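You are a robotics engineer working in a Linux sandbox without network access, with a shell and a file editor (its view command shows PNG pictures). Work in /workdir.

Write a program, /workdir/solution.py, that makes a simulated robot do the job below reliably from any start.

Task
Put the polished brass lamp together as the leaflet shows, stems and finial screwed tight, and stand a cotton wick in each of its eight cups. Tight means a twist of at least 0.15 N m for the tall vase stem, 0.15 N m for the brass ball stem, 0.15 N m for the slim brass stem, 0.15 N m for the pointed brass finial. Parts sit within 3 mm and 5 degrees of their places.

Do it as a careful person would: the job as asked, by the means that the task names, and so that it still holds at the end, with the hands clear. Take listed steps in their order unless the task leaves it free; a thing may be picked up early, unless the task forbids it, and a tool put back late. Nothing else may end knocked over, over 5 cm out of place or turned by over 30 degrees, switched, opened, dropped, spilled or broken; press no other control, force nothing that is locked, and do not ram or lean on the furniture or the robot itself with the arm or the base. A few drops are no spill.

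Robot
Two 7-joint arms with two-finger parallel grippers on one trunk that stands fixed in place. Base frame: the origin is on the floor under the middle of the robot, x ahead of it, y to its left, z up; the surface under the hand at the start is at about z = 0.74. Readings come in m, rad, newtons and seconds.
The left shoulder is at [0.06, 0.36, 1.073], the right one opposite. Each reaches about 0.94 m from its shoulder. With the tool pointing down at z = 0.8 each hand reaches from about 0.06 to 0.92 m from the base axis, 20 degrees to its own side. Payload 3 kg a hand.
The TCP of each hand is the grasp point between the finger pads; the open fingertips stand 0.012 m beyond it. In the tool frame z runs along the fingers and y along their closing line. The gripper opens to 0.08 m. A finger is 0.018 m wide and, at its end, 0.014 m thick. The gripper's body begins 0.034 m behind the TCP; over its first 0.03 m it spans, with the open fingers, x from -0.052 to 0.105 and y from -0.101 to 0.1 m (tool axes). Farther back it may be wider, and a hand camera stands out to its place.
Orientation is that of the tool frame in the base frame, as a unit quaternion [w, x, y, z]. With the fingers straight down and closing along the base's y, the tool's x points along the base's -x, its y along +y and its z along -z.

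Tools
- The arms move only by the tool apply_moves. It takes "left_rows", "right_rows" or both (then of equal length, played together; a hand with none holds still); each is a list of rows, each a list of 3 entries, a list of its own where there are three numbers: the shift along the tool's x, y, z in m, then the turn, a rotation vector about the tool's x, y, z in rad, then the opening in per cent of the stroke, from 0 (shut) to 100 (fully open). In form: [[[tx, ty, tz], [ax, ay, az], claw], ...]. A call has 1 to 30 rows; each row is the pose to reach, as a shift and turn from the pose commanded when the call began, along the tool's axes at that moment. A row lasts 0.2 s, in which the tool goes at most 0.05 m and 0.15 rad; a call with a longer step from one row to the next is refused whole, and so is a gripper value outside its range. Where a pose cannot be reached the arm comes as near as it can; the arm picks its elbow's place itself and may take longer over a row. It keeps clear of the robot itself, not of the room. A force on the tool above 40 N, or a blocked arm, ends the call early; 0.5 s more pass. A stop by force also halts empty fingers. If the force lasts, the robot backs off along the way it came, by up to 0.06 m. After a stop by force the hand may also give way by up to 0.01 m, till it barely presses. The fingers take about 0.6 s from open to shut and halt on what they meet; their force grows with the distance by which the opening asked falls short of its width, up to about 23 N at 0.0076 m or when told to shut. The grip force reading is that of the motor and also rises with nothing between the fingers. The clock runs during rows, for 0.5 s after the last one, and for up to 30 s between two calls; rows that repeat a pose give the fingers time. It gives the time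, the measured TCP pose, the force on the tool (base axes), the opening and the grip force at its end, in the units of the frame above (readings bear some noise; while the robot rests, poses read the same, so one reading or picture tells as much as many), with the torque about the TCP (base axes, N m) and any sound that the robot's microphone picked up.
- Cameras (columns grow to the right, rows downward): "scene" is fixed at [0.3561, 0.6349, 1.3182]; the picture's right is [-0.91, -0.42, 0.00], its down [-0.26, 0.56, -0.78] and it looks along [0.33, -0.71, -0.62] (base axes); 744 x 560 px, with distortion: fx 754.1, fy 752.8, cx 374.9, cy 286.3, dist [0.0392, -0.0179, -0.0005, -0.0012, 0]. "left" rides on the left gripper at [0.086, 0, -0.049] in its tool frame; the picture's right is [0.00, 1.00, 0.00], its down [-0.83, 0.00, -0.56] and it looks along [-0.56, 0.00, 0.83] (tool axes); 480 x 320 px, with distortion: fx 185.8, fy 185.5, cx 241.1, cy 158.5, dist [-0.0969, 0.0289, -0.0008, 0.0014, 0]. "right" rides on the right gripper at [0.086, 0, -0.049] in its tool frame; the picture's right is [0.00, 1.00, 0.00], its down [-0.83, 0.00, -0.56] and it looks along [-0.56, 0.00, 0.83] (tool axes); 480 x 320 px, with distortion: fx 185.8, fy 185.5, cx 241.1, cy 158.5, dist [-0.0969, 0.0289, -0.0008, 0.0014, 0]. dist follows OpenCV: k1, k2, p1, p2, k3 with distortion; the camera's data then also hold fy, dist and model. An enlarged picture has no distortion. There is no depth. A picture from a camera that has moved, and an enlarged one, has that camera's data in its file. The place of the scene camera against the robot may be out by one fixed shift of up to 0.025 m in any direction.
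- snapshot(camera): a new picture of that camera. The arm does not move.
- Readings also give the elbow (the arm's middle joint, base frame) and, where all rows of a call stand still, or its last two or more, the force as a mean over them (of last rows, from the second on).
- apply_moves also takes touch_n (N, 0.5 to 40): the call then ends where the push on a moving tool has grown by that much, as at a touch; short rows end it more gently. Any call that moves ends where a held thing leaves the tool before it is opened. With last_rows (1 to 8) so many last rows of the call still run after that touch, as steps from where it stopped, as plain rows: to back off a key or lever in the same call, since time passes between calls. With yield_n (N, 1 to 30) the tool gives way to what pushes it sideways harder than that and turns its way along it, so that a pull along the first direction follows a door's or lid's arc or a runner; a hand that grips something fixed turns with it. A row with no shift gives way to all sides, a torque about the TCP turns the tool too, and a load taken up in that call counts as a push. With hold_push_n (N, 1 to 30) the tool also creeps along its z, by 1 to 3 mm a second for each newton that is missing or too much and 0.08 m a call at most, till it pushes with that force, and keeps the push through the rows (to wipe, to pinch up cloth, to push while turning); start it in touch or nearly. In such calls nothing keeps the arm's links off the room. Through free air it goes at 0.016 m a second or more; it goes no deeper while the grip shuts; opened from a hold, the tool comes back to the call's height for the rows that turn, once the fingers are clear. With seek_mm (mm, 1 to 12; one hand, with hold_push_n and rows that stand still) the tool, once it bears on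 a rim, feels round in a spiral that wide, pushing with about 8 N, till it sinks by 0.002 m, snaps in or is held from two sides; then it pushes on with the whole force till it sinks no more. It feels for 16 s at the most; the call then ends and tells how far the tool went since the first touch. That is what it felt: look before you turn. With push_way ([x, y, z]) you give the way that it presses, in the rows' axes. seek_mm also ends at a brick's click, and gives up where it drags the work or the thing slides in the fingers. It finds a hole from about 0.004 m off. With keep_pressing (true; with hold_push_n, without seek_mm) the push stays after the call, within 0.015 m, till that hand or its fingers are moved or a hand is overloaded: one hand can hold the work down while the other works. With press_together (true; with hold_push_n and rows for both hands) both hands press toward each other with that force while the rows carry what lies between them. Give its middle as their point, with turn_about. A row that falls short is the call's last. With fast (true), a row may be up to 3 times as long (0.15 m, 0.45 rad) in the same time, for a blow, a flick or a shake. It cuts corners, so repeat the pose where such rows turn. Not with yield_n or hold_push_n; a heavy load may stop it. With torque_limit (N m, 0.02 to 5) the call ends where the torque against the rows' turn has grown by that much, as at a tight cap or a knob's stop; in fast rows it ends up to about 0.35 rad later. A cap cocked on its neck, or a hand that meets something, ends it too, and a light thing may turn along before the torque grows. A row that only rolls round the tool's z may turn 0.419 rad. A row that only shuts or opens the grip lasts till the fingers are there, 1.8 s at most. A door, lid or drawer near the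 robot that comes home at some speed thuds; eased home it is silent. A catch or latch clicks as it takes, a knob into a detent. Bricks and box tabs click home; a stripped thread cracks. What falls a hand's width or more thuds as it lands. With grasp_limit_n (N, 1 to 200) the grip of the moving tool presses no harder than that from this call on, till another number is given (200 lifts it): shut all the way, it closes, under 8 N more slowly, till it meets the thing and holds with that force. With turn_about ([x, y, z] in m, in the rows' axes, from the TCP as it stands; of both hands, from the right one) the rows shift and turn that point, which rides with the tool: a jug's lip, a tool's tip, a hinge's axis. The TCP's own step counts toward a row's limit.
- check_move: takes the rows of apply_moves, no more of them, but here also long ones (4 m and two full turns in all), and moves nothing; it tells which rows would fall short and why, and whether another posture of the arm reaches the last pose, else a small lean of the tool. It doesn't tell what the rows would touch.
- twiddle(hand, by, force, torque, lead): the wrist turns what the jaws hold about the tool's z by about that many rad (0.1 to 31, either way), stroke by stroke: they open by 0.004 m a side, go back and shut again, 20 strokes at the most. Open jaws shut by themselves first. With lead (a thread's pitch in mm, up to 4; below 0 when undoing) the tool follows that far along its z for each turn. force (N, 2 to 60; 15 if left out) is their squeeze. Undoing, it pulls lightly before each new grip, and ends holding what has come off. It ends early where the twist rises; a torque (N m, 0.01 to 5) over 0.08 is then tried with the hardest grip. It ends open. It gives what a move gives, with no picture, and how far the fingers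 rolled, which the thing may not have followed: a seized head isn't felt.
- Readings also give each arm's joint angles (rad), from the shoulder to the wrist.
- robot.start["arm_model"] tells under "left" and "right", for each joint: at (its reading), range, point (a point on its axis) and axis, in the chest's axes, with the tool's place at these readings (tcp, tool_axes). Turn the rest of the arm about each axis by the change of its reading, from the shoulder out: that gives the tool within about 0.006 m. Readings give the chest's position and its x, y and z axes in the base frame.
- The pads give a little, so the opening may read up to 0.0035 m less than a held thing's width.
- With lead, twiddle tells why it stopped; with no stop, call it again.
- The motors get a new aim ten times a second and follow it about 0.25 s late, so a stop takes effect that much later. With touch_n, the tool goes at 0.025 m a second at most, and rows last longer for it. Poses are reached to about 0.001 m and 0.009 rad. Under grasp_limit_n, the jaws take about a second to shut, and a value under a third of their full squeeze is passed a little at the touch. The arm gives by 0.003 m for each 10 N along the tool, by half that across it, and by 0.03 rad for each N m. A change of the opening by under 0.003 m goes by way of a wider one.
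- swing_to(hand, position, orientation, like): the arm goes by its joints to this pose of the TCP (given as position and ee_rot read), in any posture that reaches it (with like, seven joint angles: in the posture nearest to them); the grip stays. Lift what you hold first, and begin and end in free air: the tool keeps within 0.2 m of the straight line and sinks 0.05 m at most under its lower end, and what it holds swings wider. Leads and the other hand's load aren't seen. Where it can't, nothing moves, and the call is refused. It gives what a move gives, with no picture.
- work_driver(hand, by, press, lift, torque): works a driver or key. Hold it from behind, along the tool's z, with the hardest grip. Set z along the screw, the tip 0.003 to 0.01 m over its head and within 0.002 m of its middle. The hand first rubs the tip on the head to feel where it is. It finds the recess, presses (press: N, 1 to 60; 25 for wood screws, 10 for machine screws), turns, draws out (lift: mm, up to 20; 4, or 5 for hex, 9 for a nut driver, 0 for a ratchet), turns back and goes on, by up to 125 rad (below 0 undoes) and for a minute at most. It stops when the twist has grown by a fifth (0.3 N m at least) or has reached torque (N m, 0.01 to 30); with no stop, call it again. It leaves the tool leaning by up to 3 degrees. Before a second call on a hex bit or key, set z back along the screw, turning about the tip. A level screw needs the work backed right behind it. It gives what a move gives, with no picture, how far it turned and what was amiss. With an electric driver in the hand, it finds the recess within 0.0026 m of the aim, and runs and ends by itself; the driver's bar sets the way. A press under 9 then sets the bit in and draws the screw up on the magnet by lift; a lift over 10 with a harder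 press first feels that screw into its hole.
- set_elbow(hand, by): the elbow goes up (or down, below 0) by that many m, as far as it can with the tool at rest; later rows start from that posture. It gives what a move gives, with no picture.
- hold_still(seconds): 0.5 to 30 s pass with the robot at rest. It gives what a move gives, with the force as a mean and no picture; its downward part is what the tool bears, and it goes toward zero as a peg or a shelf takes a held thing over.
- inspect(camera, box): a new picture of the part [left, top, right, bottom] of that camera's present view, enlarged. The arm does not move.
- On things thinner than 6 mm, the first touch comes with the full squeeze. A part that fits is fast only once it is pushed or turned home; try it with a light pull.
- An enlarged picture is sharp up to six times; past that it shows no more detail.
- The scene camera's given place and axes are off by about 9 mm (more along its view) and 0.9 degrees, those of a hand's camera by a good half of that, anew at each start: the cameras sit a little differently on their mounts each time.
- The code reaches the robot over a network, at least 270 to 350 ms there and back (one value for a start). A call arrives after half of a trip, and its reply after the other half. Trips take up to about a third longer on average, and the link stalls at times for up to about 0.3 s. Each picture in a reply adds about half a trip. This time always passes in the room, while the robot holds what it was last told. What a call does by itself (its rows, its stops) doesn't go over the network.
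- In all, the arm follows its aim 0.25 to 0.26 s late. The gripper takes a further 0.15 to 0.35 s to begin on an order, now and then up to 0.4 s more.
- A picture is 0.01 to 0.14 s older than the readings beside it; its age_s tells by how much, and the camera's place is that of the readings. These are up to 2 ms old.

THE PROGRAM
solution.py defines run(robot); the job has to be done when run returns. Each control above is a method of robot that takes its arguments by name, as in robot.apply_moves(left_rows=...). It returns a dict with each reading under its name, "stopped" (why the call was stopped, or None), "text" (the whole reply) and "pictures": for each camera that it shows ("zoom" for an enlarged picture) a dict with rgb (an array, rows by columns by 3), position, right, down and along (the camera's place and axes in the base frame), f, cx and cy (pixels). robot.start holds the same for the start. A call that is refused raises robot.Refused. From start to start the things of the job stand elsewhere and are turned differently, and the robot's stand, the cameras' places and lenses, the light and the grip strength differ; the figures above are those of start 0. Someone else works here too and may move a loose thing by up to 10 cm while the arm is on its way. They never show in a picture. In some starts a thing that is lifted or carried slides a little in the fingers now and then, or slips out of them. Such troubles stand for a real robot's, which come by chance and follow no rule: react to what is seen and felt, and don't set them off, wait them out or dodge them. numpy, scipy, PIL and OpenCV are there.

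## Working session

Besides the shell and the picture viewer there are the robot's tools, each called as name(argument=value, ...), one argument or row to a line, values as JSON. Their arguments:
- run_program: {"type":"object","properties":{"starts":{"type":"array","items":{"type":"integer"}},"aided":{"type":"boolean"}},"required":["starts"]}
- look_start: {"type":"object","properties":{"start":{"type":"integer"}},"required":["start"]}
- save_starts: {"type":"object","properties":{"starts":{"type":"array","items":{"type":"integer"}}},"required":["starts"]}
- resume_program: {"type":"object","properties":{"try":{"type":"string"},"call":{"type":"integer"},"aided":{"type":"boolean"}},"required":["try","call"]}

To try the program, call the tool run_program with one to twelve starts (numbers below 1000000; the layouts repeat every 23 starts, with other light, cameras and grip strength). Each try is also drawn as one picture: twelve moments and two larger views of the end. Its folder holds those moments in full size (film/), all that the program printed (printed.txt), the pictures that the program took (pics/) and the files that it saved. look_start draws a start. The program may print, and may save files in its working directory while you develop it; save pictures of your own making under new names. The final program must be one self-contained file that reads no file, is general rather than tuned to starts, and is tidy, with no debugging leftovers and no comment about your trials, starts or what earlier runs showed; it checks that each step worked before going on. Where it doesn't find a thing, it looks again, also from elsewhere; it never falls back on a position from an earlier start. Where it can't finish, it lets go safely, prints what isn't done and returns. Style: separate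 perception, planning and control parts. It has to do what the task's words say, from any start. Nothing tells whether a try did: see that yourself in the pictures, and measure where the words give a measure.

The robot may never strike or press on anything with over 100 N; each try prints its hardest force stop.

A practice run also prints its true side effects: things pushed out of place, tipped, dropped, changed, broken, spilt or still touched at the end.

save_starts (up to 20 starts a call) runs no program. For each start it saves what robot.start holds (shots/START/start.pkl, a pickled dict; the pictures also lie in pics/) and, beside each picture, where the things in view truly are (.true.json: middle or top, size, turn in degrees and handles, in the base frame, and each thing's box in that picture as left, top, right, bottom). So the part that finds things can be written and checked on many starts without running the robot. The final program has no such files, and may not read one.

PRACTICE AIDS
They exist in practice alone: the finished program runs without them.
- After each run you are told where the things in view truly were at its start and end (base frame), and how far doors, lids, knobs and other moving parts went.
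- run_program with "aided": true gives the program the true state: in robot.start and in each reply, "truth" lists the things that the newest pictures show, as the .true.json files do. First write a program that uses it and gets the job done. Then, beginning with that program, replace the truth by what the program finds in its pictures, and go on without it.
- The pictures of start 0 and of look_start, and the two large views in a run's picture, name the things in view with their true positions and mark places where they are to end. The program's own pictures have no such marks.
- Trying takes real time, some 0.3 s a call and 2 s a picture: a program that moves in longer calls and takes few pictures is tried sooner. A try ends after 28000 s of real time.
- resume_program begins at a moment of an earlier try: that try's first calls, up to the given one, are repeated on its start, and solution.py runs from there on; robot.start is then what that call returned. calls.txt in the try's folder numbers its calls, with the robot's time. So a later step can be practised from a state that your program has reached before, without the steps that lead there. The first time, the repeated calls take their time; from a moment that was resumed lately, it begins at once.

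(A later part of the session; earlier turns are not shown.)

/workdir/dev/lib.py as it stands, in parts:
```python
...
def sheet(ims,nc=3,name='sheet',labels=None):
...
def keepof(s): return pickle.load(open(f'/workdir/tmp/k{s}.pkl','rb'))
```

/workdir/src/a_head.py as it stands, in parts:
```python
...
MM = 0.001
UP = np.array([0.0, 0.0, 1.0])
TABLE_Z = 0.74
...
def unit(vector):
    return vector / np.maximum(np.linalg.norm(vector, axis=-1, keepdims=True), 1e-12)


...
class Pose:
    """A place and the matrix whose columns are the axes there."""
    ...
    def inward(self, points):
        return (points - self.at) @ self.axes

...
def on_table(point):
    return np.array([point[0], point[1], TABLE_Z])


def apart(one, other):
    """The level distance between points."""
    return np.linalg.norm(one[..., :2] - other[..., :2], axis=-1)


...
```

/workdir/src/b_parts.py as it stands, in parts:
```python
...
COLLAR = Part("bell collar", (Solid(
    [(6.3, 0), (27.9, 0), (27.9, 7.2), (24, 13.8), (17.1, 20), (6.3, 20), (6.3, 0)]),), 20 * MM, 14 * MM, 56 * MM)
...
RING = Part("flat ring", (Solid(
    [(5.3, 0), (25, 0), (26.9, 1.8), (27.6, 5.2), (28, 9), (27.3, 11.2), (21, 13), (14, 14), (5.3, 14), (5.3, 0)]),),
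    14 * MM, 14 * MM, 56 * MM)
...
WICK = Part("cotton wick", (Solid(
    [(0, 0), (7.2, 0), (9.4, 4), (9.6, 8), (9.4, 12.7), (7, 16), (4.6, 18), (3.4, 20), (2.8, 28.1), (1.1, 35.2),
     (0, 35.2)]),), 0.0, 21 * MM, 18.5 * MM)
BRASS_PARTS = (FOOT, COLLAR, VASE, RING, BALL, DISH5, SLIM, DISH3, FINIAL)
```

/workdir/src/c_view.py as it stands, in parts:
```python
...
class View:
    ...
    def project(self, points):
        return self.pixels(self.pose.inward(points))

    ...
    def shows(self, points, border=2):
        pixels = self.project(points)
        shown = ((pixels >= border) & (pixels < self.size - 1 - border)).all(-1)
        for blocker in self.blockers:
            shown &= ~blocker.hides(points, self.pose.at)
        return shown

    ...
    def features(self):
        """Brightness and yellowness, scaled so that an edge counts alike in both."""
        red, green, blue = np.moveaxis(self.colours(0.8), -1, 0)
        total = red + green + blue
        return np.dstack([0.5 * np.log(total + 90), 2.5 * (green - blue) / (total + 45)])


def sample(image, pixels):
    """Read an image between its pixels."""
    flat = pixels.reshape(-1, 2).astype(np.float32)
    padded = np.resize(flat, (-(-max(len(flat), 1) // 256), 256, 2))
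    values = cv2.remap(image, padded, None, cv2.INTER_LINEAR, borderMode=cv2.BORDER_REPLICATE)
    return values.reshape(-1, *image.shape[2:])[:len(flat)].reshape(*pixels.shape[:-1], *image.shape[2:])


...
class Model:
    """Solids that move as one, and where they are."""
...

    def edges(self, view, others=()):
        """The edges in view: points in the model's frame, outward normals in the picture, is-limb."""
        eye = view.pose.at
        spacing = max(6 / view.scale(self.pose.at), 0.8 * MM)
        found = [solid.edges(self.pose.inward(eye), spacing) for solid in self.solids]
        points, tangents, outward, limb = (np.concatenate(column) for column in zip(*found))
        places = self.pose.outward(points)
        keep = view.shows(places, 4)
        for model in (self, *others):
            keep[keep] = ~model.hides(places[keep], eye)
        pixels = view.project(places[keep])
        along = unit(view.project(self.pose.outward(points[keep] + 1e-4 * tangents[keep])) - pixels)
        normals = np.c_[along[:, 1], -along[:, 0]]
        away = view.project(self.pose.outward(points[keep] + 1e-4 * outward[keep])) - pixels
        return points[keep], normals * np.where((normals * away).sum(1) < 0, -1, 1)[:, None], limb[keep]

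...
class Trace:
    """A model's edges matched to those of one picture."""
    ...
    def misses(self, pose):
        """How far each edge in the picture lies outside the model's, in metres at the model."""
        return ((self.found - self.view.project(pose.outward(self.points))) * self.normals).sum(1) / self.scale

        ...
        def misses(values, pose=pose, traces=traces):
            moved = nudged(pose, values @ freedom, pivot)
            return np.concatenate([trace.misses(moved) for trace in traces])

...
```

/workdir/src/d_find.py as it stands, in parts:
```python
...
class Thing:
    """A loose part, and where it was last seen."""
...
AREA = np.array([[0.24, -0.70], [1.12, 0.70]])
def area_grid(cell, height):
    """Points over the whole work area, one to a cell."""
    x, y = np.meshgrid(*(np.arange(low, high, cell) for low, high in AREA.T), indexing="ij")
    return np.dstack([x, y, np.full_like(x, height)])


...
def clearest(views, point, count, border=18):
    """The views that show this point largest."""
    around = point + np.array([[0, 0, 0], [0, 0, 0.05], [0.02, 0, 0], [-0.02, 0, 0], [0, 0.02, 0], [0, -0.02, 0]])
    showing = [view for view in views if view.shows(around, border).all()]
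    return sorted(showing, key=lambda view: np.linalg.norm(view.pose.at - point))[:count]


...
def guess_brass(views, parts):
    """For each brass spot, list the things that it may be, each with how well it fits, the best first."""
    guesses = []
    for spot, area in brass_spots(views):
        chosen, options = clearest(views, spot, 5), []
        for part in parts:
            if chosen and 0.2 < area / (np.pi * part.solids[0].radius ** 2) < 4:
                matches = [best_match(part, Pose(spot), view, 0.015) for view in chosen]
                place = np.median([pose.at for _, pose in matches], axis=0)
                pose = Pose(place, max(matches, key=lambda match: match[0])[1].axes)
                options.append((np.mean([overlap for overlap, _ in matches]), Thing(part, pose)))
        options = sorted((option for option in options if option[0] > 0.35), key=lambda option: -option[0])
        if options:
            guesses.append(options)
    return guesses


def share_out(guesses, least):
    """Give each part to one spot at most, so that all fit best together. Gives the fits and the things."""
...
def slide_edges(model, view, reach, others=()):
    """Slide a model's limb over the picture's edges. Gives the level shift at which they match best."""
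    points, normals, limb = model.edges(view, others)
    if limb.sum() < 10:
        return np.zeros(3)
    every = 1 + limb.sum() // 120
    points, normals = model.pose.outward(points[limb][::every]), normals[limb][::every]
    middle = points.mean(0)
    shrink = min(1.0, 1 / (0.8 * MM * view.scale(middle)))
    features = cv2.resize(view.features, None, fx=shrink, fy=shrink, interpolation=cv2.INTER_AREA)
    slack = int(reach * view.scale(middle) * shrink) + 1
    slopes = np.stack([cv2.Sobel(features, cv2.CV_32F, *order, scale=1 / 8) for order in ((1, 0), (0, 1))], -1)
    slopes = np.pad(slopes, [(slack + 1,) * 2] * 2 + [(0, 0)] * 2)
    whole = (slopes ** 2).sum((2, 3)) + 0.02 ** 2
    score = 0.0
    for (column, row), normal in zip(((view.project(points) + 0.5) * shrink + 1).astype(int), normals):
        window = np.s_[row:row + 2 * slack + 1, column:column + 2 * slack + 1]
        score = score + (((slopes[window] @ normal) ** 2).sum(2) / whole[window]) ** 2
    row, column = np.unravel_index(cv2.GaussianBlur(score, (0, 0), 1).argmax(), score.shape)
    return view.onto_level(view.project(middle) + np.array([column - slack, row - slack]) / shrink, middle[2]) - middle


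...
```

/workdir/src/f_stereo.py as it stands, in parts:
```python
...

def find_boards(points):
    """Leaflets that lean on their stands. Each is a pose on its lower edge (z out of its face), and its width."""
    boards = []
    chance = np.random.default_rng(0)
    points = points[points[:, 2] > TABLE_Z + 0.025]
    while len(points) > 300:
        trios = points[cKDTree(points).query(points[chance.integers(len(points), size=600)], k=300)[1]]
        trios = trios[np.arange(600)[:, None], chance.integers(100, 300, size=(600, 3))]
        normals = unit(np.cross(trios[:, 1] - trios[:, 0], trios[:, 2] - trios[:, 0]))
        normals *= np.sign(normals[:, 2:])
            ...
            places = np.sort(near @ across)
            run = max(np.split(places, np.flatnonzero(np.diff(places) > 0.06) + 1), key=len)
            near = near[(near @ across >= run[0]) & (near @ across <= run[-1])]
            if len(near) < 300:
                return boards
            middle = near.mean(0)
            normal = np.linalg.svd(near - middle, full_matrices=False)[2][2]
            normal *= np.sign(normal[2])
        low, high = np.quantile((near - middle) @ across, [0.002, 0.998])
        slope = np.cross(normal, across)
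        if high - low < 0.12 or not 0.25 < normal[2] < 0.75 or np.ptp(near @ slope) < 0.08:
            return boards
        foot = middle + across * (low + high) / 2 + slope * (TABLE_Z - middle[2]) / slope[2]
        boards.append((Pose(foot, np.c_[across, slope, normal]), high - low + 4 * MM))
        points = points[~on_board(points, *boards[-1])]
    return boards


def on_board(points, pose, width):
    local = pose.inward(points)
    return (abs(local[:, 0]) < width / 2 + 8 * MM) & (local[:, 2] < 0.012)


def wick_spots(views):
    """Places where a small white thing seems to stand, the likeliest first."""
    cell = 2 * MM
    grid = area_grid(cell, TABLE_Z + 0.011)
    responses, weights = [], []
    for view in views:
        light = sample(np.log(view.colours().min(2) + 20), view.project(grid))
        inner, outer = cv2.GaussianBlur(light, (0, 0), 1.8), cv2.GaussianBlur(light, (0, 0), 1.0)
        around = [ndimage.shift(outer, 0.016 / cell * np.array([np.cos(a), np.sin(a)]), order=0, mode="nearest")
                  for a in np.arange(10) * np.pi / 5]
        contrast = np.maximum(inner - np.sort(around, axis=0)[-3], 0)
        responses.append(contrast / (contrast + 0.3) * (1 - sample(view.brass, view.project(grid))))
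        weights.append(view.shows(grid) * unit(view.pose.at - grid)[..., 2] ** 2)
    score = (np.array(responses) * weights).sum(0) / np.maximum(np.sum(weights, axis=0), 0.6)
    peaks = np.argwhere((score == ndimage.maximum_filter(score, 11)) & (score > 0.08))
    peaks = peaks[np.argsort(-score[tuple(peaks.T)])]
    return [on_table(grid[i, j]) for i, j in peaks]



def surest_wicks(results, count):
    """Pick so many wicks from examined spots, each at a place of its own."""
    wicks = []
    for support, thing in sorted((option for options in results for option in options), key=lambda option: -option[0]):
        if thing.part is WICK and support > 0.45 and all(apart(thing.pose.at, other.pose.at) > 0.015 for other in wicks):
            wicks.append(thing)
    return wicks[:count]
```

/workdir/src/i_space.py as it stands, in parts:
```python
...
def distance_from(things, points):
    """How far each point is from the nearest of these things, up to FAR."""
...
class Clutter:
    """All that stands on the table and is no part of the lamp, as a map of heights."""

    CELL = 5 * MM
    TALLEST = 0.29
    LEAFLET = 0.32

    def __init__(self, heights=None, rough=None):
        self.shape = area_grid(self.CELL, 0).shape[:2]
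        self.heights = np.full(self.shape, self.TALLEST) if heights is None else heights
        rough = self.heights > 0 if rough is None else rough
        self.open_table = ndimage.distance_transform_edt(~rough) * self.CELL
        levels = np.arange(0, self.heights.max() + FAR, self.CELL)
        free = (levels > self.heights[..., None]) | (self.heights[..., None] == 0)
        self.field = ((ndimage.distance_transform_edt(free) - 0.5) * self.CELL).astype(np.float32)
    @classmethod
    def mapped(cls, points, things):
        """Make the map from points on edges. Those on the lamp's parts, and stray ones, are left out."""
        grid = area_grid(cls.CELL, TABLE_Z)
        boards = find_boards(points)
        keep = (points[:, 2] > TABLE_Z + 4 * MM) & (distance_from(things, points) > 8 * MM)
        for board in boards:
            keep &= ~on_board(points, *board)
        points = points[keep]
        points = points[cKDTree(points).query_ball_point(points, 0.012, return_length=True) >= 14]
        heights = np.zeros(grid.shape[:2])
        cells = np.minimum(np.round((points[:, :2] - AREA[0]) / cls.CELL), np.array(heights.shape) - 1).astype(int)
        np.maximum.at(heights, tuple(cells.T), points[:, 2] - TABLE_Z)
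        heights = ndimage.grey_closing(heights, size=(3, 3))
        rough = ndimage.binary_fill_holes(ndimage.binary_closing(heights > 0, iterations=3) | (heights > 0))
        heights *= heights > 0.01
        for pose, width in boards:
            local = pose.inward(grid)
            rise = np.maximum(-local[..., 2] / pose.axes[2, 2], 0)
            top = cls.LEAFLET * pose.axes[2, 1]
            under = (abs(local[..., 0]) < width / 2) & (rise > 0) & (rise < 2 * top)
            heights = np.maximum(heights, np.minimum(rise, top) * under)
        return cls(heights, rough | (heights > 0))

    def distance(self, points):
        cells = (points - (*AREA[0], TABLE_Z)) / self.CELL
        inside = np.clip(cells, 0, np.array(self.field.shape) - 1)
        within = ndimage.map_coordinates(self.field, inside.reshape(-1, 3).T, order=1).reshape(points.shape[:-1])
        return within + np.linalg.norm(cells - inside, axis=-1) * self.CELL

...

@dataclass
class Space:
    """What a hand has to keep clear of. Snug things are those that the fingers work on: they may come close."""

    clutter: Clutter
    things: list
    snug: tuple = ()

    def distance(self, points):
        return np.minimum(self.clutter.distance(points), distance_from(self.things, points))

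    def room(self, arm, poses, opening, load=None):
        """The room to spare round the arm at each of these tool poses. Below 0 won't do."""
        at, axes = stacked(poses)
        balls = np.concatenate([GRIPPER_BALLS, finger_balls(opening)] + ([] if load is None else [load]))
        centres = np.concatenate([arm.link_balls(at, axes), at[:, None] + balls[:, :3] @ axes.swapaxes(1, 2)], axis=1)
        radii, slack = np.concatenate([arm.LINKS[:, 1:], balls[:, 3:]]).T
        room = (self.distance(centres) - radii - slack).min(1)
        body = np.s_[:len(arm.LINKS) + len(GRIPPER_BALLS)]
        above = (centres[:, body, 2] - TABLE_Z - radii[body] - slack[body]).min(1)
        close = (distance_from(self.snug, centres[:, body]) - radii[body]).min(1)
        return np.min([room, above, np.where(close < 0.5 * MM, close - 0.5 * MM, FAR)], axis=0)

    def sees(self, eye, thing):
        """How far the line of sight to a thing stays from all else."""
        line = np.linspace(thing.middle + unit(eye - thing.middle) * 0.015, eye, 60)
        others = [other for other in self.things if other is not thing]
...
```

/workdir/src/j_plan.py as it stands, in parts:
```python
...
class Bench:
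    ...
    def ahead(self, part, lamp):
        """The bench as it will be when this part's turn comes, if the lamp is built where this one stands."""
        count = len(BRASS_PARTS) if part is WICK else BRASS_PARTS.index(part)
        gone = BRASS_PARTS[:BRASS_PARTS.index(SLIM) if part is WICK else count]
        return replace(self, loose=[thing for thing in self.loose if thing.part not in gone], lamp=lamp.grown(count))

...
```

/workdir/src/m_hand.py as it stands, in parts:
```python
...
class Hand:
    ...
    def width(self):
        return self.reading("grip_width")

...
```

View /workdir/tmp/sheet.png

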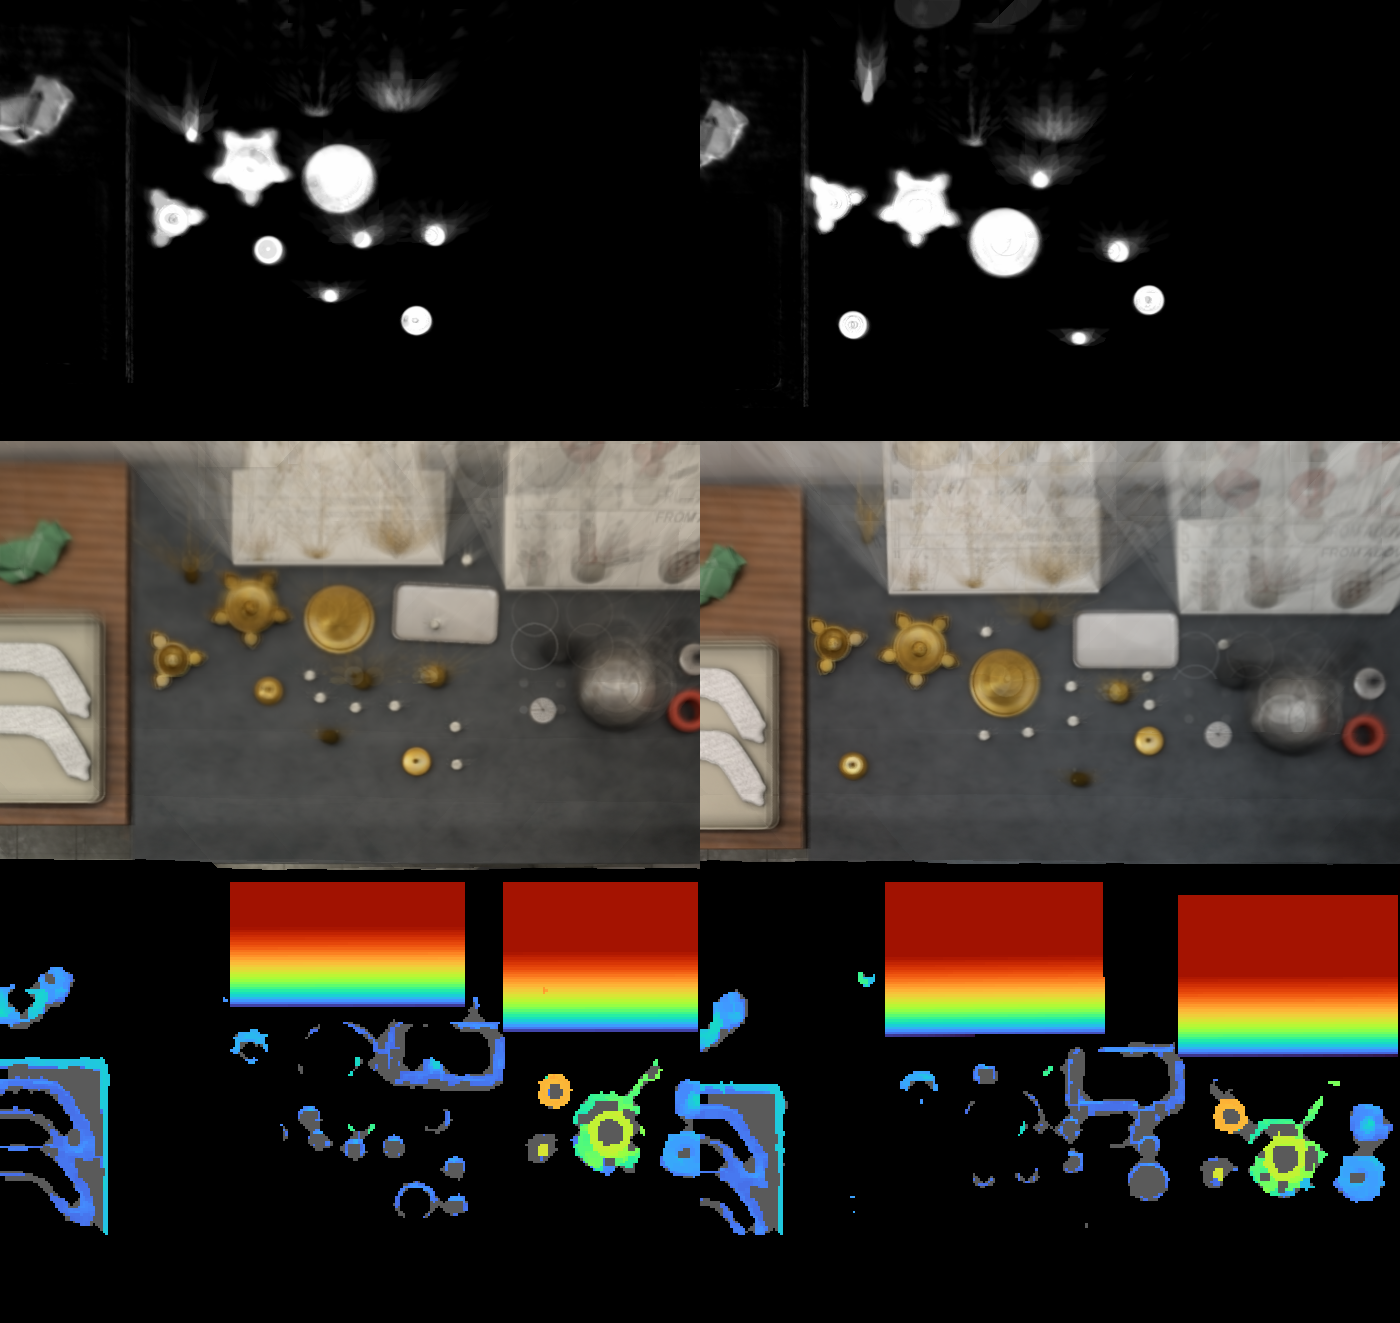

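```bash
cd /workdir; python - <<'E'
p='src/f_stereo.py'; s=open(p).read()
a=s.index('def find_boards'); b=s.index('def wick_spots')
body=s[a:b]
body=body[:body.index('def on_board')]
body=body.replace('''Each is a pose on its lower edge (z out of its face), and its width."""''','"""').replace('stands. """','stands."""')
body=body.replace('boards.append((Pose(foot, np.c_[across, slope, normal]), high - low + 4 * MM))','boards.append(Board(Pose(foot, np.c_[across, slope, normal]), high - low + 4 * MM))').replace('~on_board(points, *boards[-1])','~boards[-1].holds(points)')
board='''@dataclass
class Board:
    """A leaflet that leans on its stand. The pose is on its lower edge, with y up its face and z out of it."""

    pose: Pose
    width: float
    length: float = 0.32

    def holds(self, points):
        """Tell which points lie on it or behind it."""
        local = self.pose.inward(points)
        return (abs(local[..., 0]) < self.width / 2 + 0.012) & (local[..., 2] < 0.012)

    def hides(self, points, eye):
        points, eye = self.pose.inward(points), self.pose.inward(eye)
        crossing = points + (eye - points) * points[..., 2:] / np.minimum(points[..., 2:] - eye[2], -1e-9)
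        return (points[..., 2] < 0) & (abs(crossing[..., 0]) < self.width / 2) & (crossing[..., 1] < self.length)

    def heights(self, places):
        """How high it and its stand are over these places on the table."""
        local = self.pose.inward(places)
        rise, top = -local[..., 2] / self.pose.axes[2, 2], self.length * self.pose.axes[2, 1]
        return np.clip(rise, 0, top) * (abs(local[..., 0]) < self.width / 2) * (rise < 2 * top)


'''
s=s[:a]+board+body+s[b:]
s=s.replace('''    return [on_table(grid[i, j]) for i, j in peaks]
''','''    rated = [rate_wick(views, on_table(grid[i, j])) for i, j in peaks[:80]]
    return [spot for rating, spot in sorted(rated, key=lambda pair: -pair[0]) if rating > 0.2]
''').replace('(score > 0.08)','(score > 0.05)')
s=s.replace('''def wick_spots''','''def rate_wick(views, spot):
    """Tell how well the pictures show a wick's limb near this spot, on the table or just above it, and where."""
    shifts = np.array(list(itertools.product(range(-4, 5, 2), range(-4, 5, 2), (0, 4)))) * MM
    ratings = []
    for view in clearest(views, spot, 6, 8):
        points, normals, limb = Model(WICK.solids, Pose(spot)).edges(view, gap=1.5)
        if limb.sum() > 8:
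            slopes = sample(view.slopes, view.project(spot + points[limb] + shifts[:, None]))
            ratings.append(squareness(slopes.reshape(len(shifts), -1, 2, 2), normals[limb], 0.01).mean(1))
    if not ratings:
        return 0.0, spot
    rating = np.sort(ratings, axis=0)[len(ratings) // 3:].mean(0)
    return rating.max(), spot + shifts[rating.argmax()]


def wick_spots''')
s=s.replace('support > 0.45 and','support > 0.58 and')
open(p,'w').write(s)
p='src/c_view.py'; s=open(p).read()
s=s.replace('''def sample(image''','''def slopes_of(features):
    """How each feature changes along the rows and down the columns."""
    return np.stack([cv2.Sobel(features, cv2.CV_32F, *order, scale=1 / 8) for order in ((1, 0), (0, 1))], -1)


def squareness(slopes, normals, noise):
    """How clearly there is an edge across these normals, from 0 to 1."""
    across = ((slopes * normals[..., None, :]).sum(-1) ** 2).sum(-1)
    return (across / ((slopes ** 2).sum((-2, -1)) + noise ** 2)) ** 2


def sample(image''',1)
s=s.replace('''(total + 45)])

''','''(total + 45)])

    @cached_property
    def slopes(self):
        return slopes_of(self.features).reshape(*self.size[::-1], 4)

''',1)
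s=s.replace('def edges(self, view, others=()):','def edges(self, view, others=(), gap=6):').replace('spacing = max(6 / view','spacing = max(gap / view').replace('''"""The edges in view: points in the model's frame, outward normals in the picture, is-limb."""''','''"""The edges in view, every gap pixels: points in the model's frame, outward normals, is-limb."""''')
open(p,'w').write(s)
p='src/d_find.py'; s=open(p).read()
a=s.index('    slopes = np.stack([cv2.Sobel'); b=s.index('    row, column = np.unravel_index(cv2.Gauss')
s=s[:a]+'''    slopes = np.pad(slopes_of(features), [(slack + 1,) * 2] * 2 + [(0, 0)] * 2)
    corners = ((view.project(points) + 0.5) * shrink + 1).astype(int)
    score = sum(squareness(slopes[row:row + 2 * slack + 1, column:column + 2 * slack + 1], normal, 0.02)
                for (column, row), normal in zip(corners, normals.astype(np.float32)))
'''+s[b:]
s=s.replace('Pose(spot), view, 0.015)','Pose(spot), view, 0.025)')
open(p,'w').write(s)
p='src/i_space.py'; s=open(p).read()
a=s.index('    def mapped'); b=s.index('    def distance(self, points):\n        cells')
s=s[:a]+'''    def mapped(cls, points, boards, things):
        """Make the map from boards and points on edges. Points round the lamp's parts, and stray ones, are left out."""
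        grid = area_grid(cls.CELL, TABLE_Z)
        keep = points[:, 2] > TABLE_Z + 4 * MM
        for board in boards:
            keep &= ~board.holds(points)
        for thing in things:
            keep &= ((apart(points, thing.pose.at) > thing.part.radius + 0.017)
                     | (points[:, 2] > TABLE_Z + thing.part.height + 0.022))
        points = points[keep]
        points = points[cKDTree(points).query_ball_point(points, 0.012, return_length=True) >= 14]
        heights = np.zeros(grid.shape[:2])
        cells = np.minimum(np.round((points[:, :2] - AREA[0]) / cls.CELL), np.array(heights.shape) - 1).astype(int)
        np.maximum.at(heights, tuple(cells.T), points[:, 2] - TABLE_Z)
        rough = ndimage.binary_fill_holes(ndimage.binary_closing(heights > 0, iterations=3) | (heights > 0))
        heights = ndimage.grey_closing(heights, size=(3, 3))
        heights = np.max([heights * (heights > 0.016)] + [board.heights(grid) for board in boards], axis=0)
        return cls(heights, rough | (heights > 0))

'''+s[b:]
s=s.replace("    LEAFLET = 0.32\n","")
open(p,'w').write(s)
E
cat > dev/t9.py <<'E'
exec(open('/workdir/dev/lib.py').read())
import time
ims=[]
for s in (1,2,4,7,16,18):
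    K=keepof(s); V=K['views']; B=find_boards(K['points'])
    for v in V: v.blockers=[*v.blockers,*B]
    t=time.time(); G=guess_brass(V,BRASS_PARTS); t1=time.time()-t
    S=share_out(G,0); print(s,len(G),[(t.part.name[:4],round(sc,2)) for sc,t in S],round(t1,1))
    W=np.array([t['centre'] for t in K['truth'] if 'cotton' in t['name']])
    _r=rate_wick; got=[]
    def rate_wick(v,sp): r=_r(v,sp); got.append(r); return r
    t=time.time(); sp=wick_spots(V); rate_wick=_r
    got.sort(key=lambda r:-r[0]); br=[t for _,t in S]
    print('   ',' '.join(('*' if apart(W,p).min()<.006 else '')+'%.2f'%r+('t' if p[2]>.741 else '') for r,p in got[:22] if distance_from(br,p[None]+UP*.01)[0]>.012),round(time.time()-t,1))
    th=br+[Thing(WICK,Pose(on_table(w))) for w in W]
    cl=Clutter.mapped(K['points'],B,th)
    h=cv2.applyColorMap((np.clip(cl.heights/.3,0,1)**.6*255).astype(np.uint8),cv2.COLORMAP_TURBO)[...,::-1].copy(); h[(cl.heights==0)]=0; h[(cl.heights==0)&(cl.open_table==0)]=90
    im=cv2.resize(h[::-1,::-1],(700,440),interpolation=cv2.INTER_NEAREST)
    for t in th: cv2.circle(im,(int((.7-t.pose.at[1])*500),int((1.12-t.pose.at[0])*500)),int(t.part.radius*500),(255,255,255),1)
    ims.append(im)
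    # collar vs ring
    for v,t,(pose,sup) in K['zooms']:
        if t.part in (COLLAR,RING) and sup>.6:
            tr=Trace(v,Model(t.part.solids,pose),MM); m=abs(tr.misses(pose)); tn=min(K['truth'],key=lambda q:apart(np.array(q['centre']),pose.at))['name']
            g=tr.clear*np.exp(-(m/(.3*MM))**2)
            print('      ',tn[-6:],t.part.name[-6:],'sup %.2f fine limb %.2f all %.2f'%(sup,g[tr.limb].mean(),g.mean()),'ang %.0f'%np.degrees(np.arccos(unit(v.pose.at-pose.at)[2])))
sheet(ims,2)
E
python dev/t9.py
```

```text
1 9 [('flat', np.float64(0.92)), ('fini', np.float64(0.71)), ('bell', np.float64(0.81)), ('tall', np.float64(0.75)), ('ball', np.float64(0.86)), ('thre', np.float64(0.8)), ('lamp', np.float64(0.95)), ('five', np.float64(0.86)), ('slim', np.float64(0.79))] 6.2
    *0.80 *0.79t *0.78t *0.77t *0.77 *0.76 *0.65 0.44 0.44t 0.43 0.42t 0.39t 0.38 0.38t 0.38 18.9
       collar t ring sup 0.93 fine limb 0.44 all 0.43 ang 7
       collar collar sup 1.00 fine limb 0.77 all 0.75 ang 7
       s ring t ring sup 1.00 fine limb 0.89 all 0.49 ang 5
       s ring collar sup 0.73 fine limb 0.46 all 0.29 ang 5
2 11 [('flat', np.float64(0.89)), ('bell', np.float64(0.82)), ('thre', np.float64(0.85)), ('tall', np.float64(0.8)), ('slim', np.float64(0.84)), ('ball', np.float64(0.77)), ('five', np.float64(0.91)), ('lamp', np.float64(0.95)), ('fini', np.float64(0.74))] 6.3
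    *0.82 *0.82 *0.77t *0.77 *0.77t *0.77 *0.77 *0.62 0.44 0.42 0.41t 0.41t 0.38 0.38t 0.37 0.35 0.34t 0.34t 0.33 0.33 0.32t 0.32 14.3
       collar t ring sup 0.95 fine limb 0.63 all 0.48 ang 15
       collar collar sup 0.93 fine limb 0.82 all 0.84 ang 15
       s ring t ring sup 1.00 fine limb 0.80 all 0.61 ang 13
       s ring collar sup 0.85 fine limb 0.73 all 0.48 ang 14
4 8 [('flat', np.float64(0.91)), ('thre', np.float64(0.73)), ('tall', np.float64(0.88)), ('ball', np.float64(0.88)), ('fini', np.float64(0.75)), ('bell', np.float64(0.8)), ('lamp', np.float64(0.96)), ('five', np.float64(0.83))] 5.2
    *0.81 *0.80 *0.78t *0.78 *0.77 *0.77t *0.65 *0.62 0.45 0.44 0.42 0.40t 0.40 0.39t 15.7
       collar t ring sup 0.88 fine limb 0.52 all 0.46 ang 14
       collar collar sup 0.92 fine limb 0.80 all 0.86 ang 14
       s ring t ring sup 0.94 fine limb 0.68 all 0.51 ang 19
       s ring collar sup 0.79 fine limb 0.67 all 0.44 ang 19
7 9 [('flat', np.float64(0.86)), ('thre', np.float64(0.76)), ('bell', np.float64(0.93)), ('fini', np.float64(0.74)), ('lamp', np.float64(0.97)), ('tall', np.float64(0.71)), ('five', np.float64(0.85)), ('ball', np.float64(0.62)), ('slim', np.float64(0.82))] 5.3
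    *0.79t *0.79 *0.79t *0.79 *0.79 *0.77 *0.76t *0.60 0.44 0.43t 0.40t 0.39 0.38t 0.38t 0.37 0.37 0.36t 17.3
       collar t ring sup 0.90 fine limb 0.50 all 0.45 ang 15
       collar collar sup 0.93 fine limb 0.83 all 0.82 ang 15
       s ring t ring sup 1.00 fine limb 0.94 all 0.55 ang 4
       s ring collar sup 0.93 fine limb 0.58 all 0.36 ang 4
16 9 [('flat', np.float64(0.85)), ('fini', np.float64(0.74)), ('bell', np.float64(0.84)), ('thre', np.float64(0.87)), ('ball', np.float64(0.87)), ('tall', np.float64(0.81)), ('lamp', np.float64(0.96)), ('five', np.float64(0.88)), ('slim', np.float64(0.73))] 6.3
    *0.82t *0.82 *0.81t *0.79 *0.79 *0.78t *0.78t *0.76 0.43 0.42t 0.41 0.39t 0.37 0.37 0.37t 0.34t 17.9
       collar t ring sup 0.99 fine limb 0.52 all 0.48 ang 10
       collar collar sup 0.92 fine limb 0.72 all 0.77 ang 10
       s ring t ring sup 0.91 fine limb 0.73 all 0.59 ang 19
       s ring collar sup 0.82 fine limb 0.68 all 0.45 ang 19
18 9 [('fini', np.float64(0.72)), ('bell', np.float64(0.88)), ('flat', np.float64(0.91)), ('lamp', np.float64(0.96)), ('ball', np.float64(0.87)), ('five', np.float64(0.86)), ('thre', np.float64(0.86)), ('tall', np.float64(0.82)), ('slim', np.float64(0.78))] 6.5
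    *0.79t *0.78 *0.78t *0.77 *0.77 *0.76t *0.76t *0.76 0.45 0.42 0.40 0.40 0.39t 0.39t 0.39 0.38 0.38t 0.38t 0.38t 0.38 17.3
       collar t ring sup 0.97 fine limb 0.54 all 0.49 ang 13
       collar collar sup 0.84 fine limb 0.73 all 0.81 ang 13
       s ring t ring sup 1.00 fine limb 0.84 all 0.58 ang 14
       s ring collar sup 0.88 fine limb 0.48 all 0.30 ang 14
```

View /workdir/tmp/sheet.png

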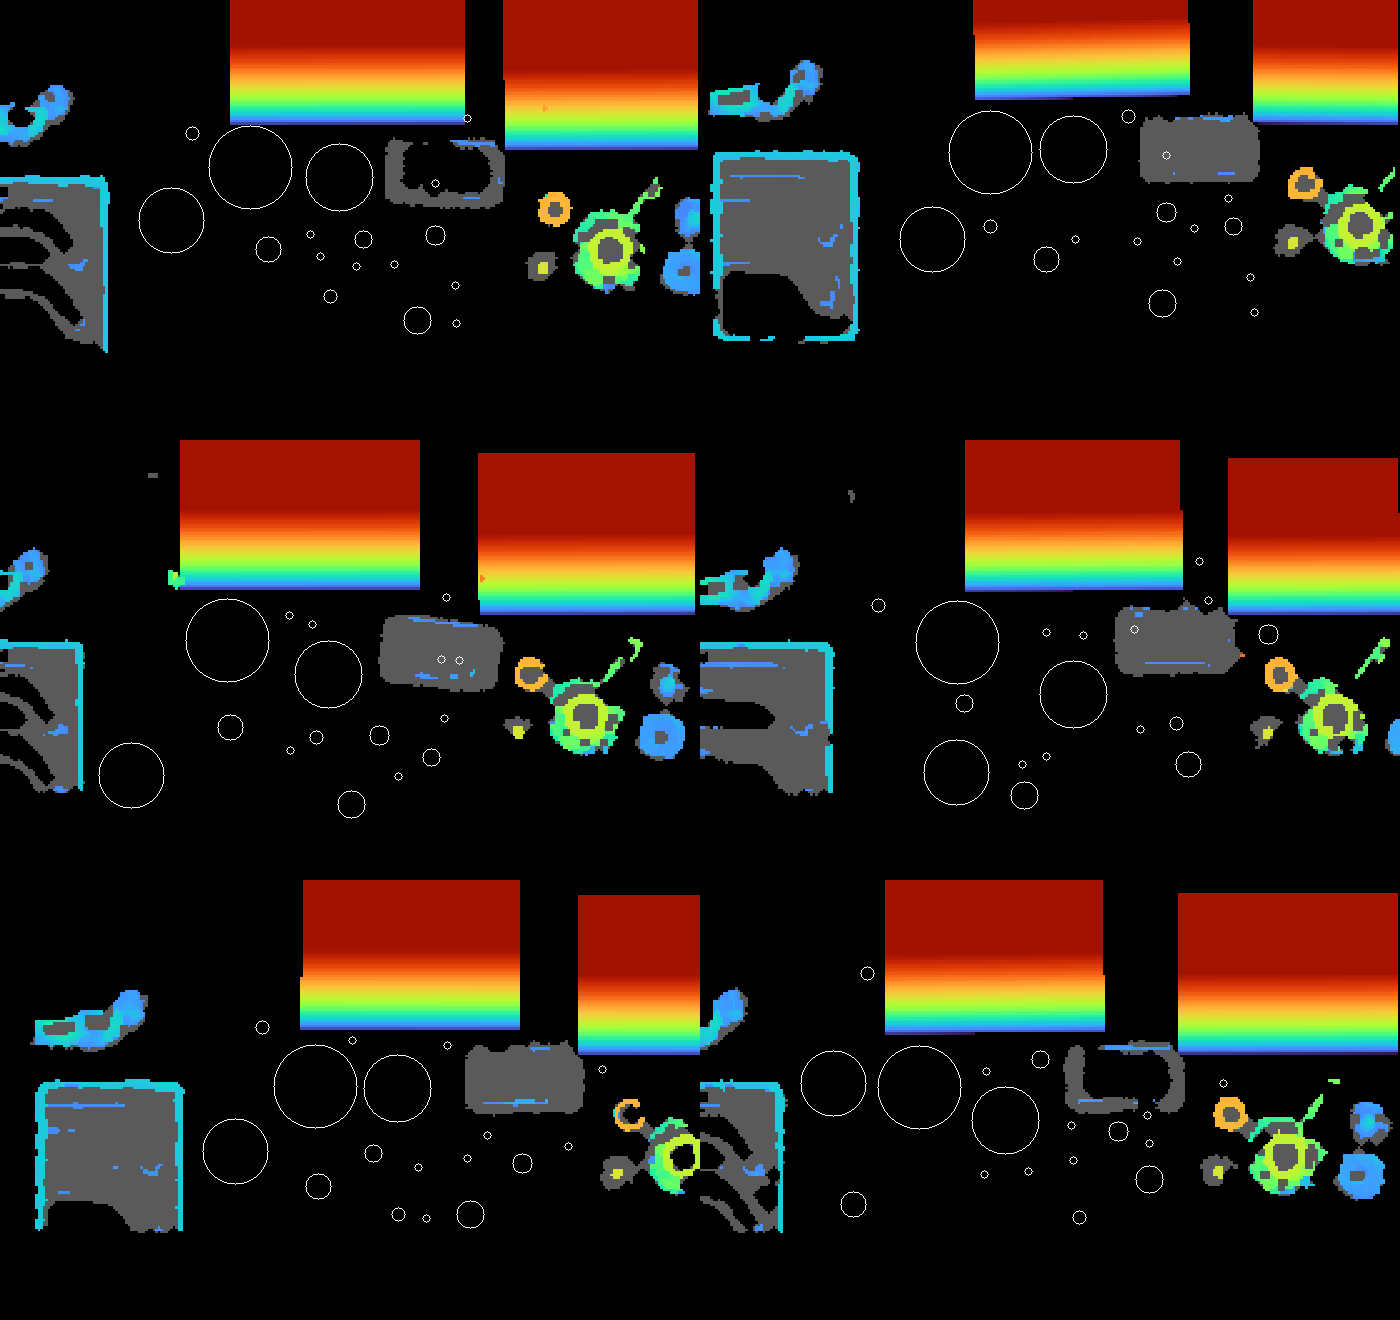

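```bash
cd /workdir; python - <<'E'
p='src/f_stereo.py'; s=open(p).read()
a=s.index('def wick_spots'); b=s.index('def surest_wicks')
s=s[:a]+'''def wick_spots(views, allowed):
    """Places where a wick seems to stand, the likeliest first. Seen from above, a wick is a small round edge."""
    cell, reach = 2.4 * MM, 4
    grid = area_grid(cell, TABLE_Z + 0.009)
    total, weight = np.zeros((2, *grid.shape[:2]))
    for view in views:
        steepness = unit(view.pose.at - grid)[..., 2]
        rows, columns = np.nonzero(steepness > 0.78)
        window = np.s_[rows.min():rows.max(), columns.min():columns.max()]
        slopes = slopes_of(sample(view.features, view.project(grid[window])))
        share = view.shows(grid[window]) * (steepness[window] > 0.78) * steepness[window] ** 4
        for angle in np.arange(6) * np.pi / 6:
            normal = np.array([np.cos(angle), np.sin(angle)], np.float32)
            edge, step = squareness(slopes, normal, 0.008), np.round(reach * normal[::-1]).astype(int)
            total[window] += share * (np.roll(edge, step, (0, 1)) + np.roll(edge, -step, (0, 1))) / 12
        weight[window] += share
    score = total / np.maximum(weight, 0.5)
    peaks = np.argwhere((score == ndimage.maximum_filter(score, 9)) & (score > 0.25))
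    spots = [on_table(grid[i, j]) for i, j in peaks[np.argsort(-score[tuple(peaks.T)])]]
    rated = [rate_wick(views, spot) for spot in itertools.islice(filter(allowed, spots), 40)]
    return [spot for rating, spot in sorted(rated, key=lambda pair: -pair[0]) if rating > 0.35]


'''+s[b:]
s=s.replace('''        low, high = np.quantile((near - middle) @ across, [0.002, 0.998])
        slope = np.cross(normal, across)
        if high - low < 0.12 or not 0.25 < normal[2] < 0.75 or np.ptp(near @ slope) < 0.08:
            return boards
''','''        upper = near[near[:, 2] > TABLE_Z + 0.115]
        if len(upper) < 100 or np.ptp(upper @ across) < 0.12 or not 0.25 < normal[2] < 0.75:
            return boards
        low, high = np.quantile((upper - middle) @ across, [0.002, 0.998])
        slope = np.cross(normal, across)
''')
open(p,'w').write(s)
E
cat > dev/t9.py <<'E'
exec(open('/workdir/dev/lib.py').read())
import time
from scipy.sparse.csgraph import connected_components
for s in (1,2,4,7,16,18):
    K=keepof(s); V=K['views']; B=find_boards(K['points'])
    for v in V: v.blockers=[*v.blockers,*B]
    G=guess_brass(V,BRASS_PARTS)
    S=share_out(G,0); print(s,len(G),len(S),[(b.pose.at.round(3),round(b.width,3)) for b in B])
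    W=np.array([t['centre'] for t in K['truth'] if 'cotton' in t['name']]); br=[t for _,t in S]
    _r=rate_wick; got=[]
    def rate_wick(v,sp): r=_r(v,sp); got.append(r); return r
    t=time.time(); sp=wick_spots(V,lambda p:distance_from(br,p[None]+UP*.01)[0]>.012); rate_wick=_r
    print('  ranks',[i for i,(r,p) in enumerate(got) if apart(W,p).min()<.006]); got.sort(key=lambda r:-r[0])
    print('   ',' '.join(('*' if apart(W,p).min()<.006 else '')+'%.2f'%r+('t' if p[2]>.741 else '') for r,p in got[:12]),round(time.time()-t,1))
    P=K['points']; P=P[P[:,2]>.86]
    for b in B: P=P[~b.holds(P)]
    n,l=connected_components(cKDTree(P).sparse_distance_matrix(cKDTree(P),.012))
    print('   ',[(tuple(P[l==i].mean(0).round(2).tolist()),int((l==i).sum())) for i in range(n) if (l==i).sum()>8])
E
python dev/t9.py
```

```text
1 9 9 [(array([0.873, 0.023, 0.74 ]), np.float64(0.428)), (array([ 0.823, -0.51 ,  0.74 ]), np.float64(0.376))]
  ranks [0, 1, 2, 3, 4, 5, 6, 8]
    *0.80t *0.79t *0.79t *0.78t *0.76 *0.75t *0.75 *0.65 0.54t 0.45 0.44t 0.44t 5.5
    [((0.59, -0.39, 0.86), 136), ((0.7, -0.41, 0.89), 1369), ((0.91, -0.39, 0.91), 15), ((0.57, -0.52, 0.92), 13)]
2 11 9 [(array([ 0.926, -0.091,  0.74 ]), np.float64(0.378)), (array([ 0.875, -0.552,  0.74 ]), np.float64(0.293))]
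  ranks [0, 1, 2, 3, 4, 5, 6, 8]
    *0.82 *0.81 *0.78t *0.78t *0.77t *0.76t *0.76 *0.64 0.43 0.42t 0.41t 0.41 5.4
    [((0.64, -0.49, 0.86), 74), ((0.75, -0.51, 0.89), 989)]
4 9 9 [(array([ 0.773, -0.474,  0.74 ]), np.float64(0.428)), (array([0.823, 0.065, 0.74 ]), np.float64(0.413))]
  ranks [0, 1, 2, 3, 4, 5, 6, 8]
    *0.80 *0.79 *0.79t *0.78 *0.78 *0.78t *0.65 *0.63 0.50t 0.46 0.43 0.43 4.8
    [((0.65, -0.36, 0.89), 1013), ((0.54, -0.34, 0.86), 20), ((0.85, -0.27, 0.93), 16)]
7 9 9 [(array([ 0.82 , -0.052,  0.74 ]), np.float64(0.427)), (array([ 0.773, -0.53 ,  0.74 ]), np.float64(0.342))]
  ranks [0, 1, 2, 3, 4, 5, 6, 8]
    *0.80t *0.80t *0.79t *0.79 *0.78t *0.77 *0.77t *0.60t 0.46t 0.45 0.42t 0.41t 5.2
    [((0.53, -0.44, 0.86), 106), ((0.65, -0.46, 0.89), 1209), ((0.63, -0.48, 0.87), 15), ((0.69, -0.39, 0.93), 14)]
16 9 9 [(array([ 0.822, -0.127,  0.74 ]), np.float64(0.428)), (array([ 0.772, -0.579,  0.74 ]), np.float64(0.242))]
  ranks [0, 1, 2, 3, 4, 5, 6, 7]
    *0.82 *0.81 *0.80t *0.80t *0.79 *0.79 *0.77t *0.76t 0.46t 0.42t 0.41t 0.39t 4.9
    [((0.53, -0.54, 0.86), 77), ((0.65, -0.56, 0.9), 512)]
18 9 9 [(array([0.815, 0.11 , 0.74 ]), np.float64(0.427)), (array([ 0.774, -0.473,  0.74 ]), np.float64(0.428))]
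  ranks [0, 1, 2, 3, 4, 5, 6, 7]
    *0.79 *0.79t *0.79 *0.77 *0.77 *0.76t *0.75 *0.75t 0.51t 0.50 0.46t 0.45t 4.9
    [((0.54, -0.34, 0.86), 92), ((0.66, -0.36, 0.89), 1457)]
```

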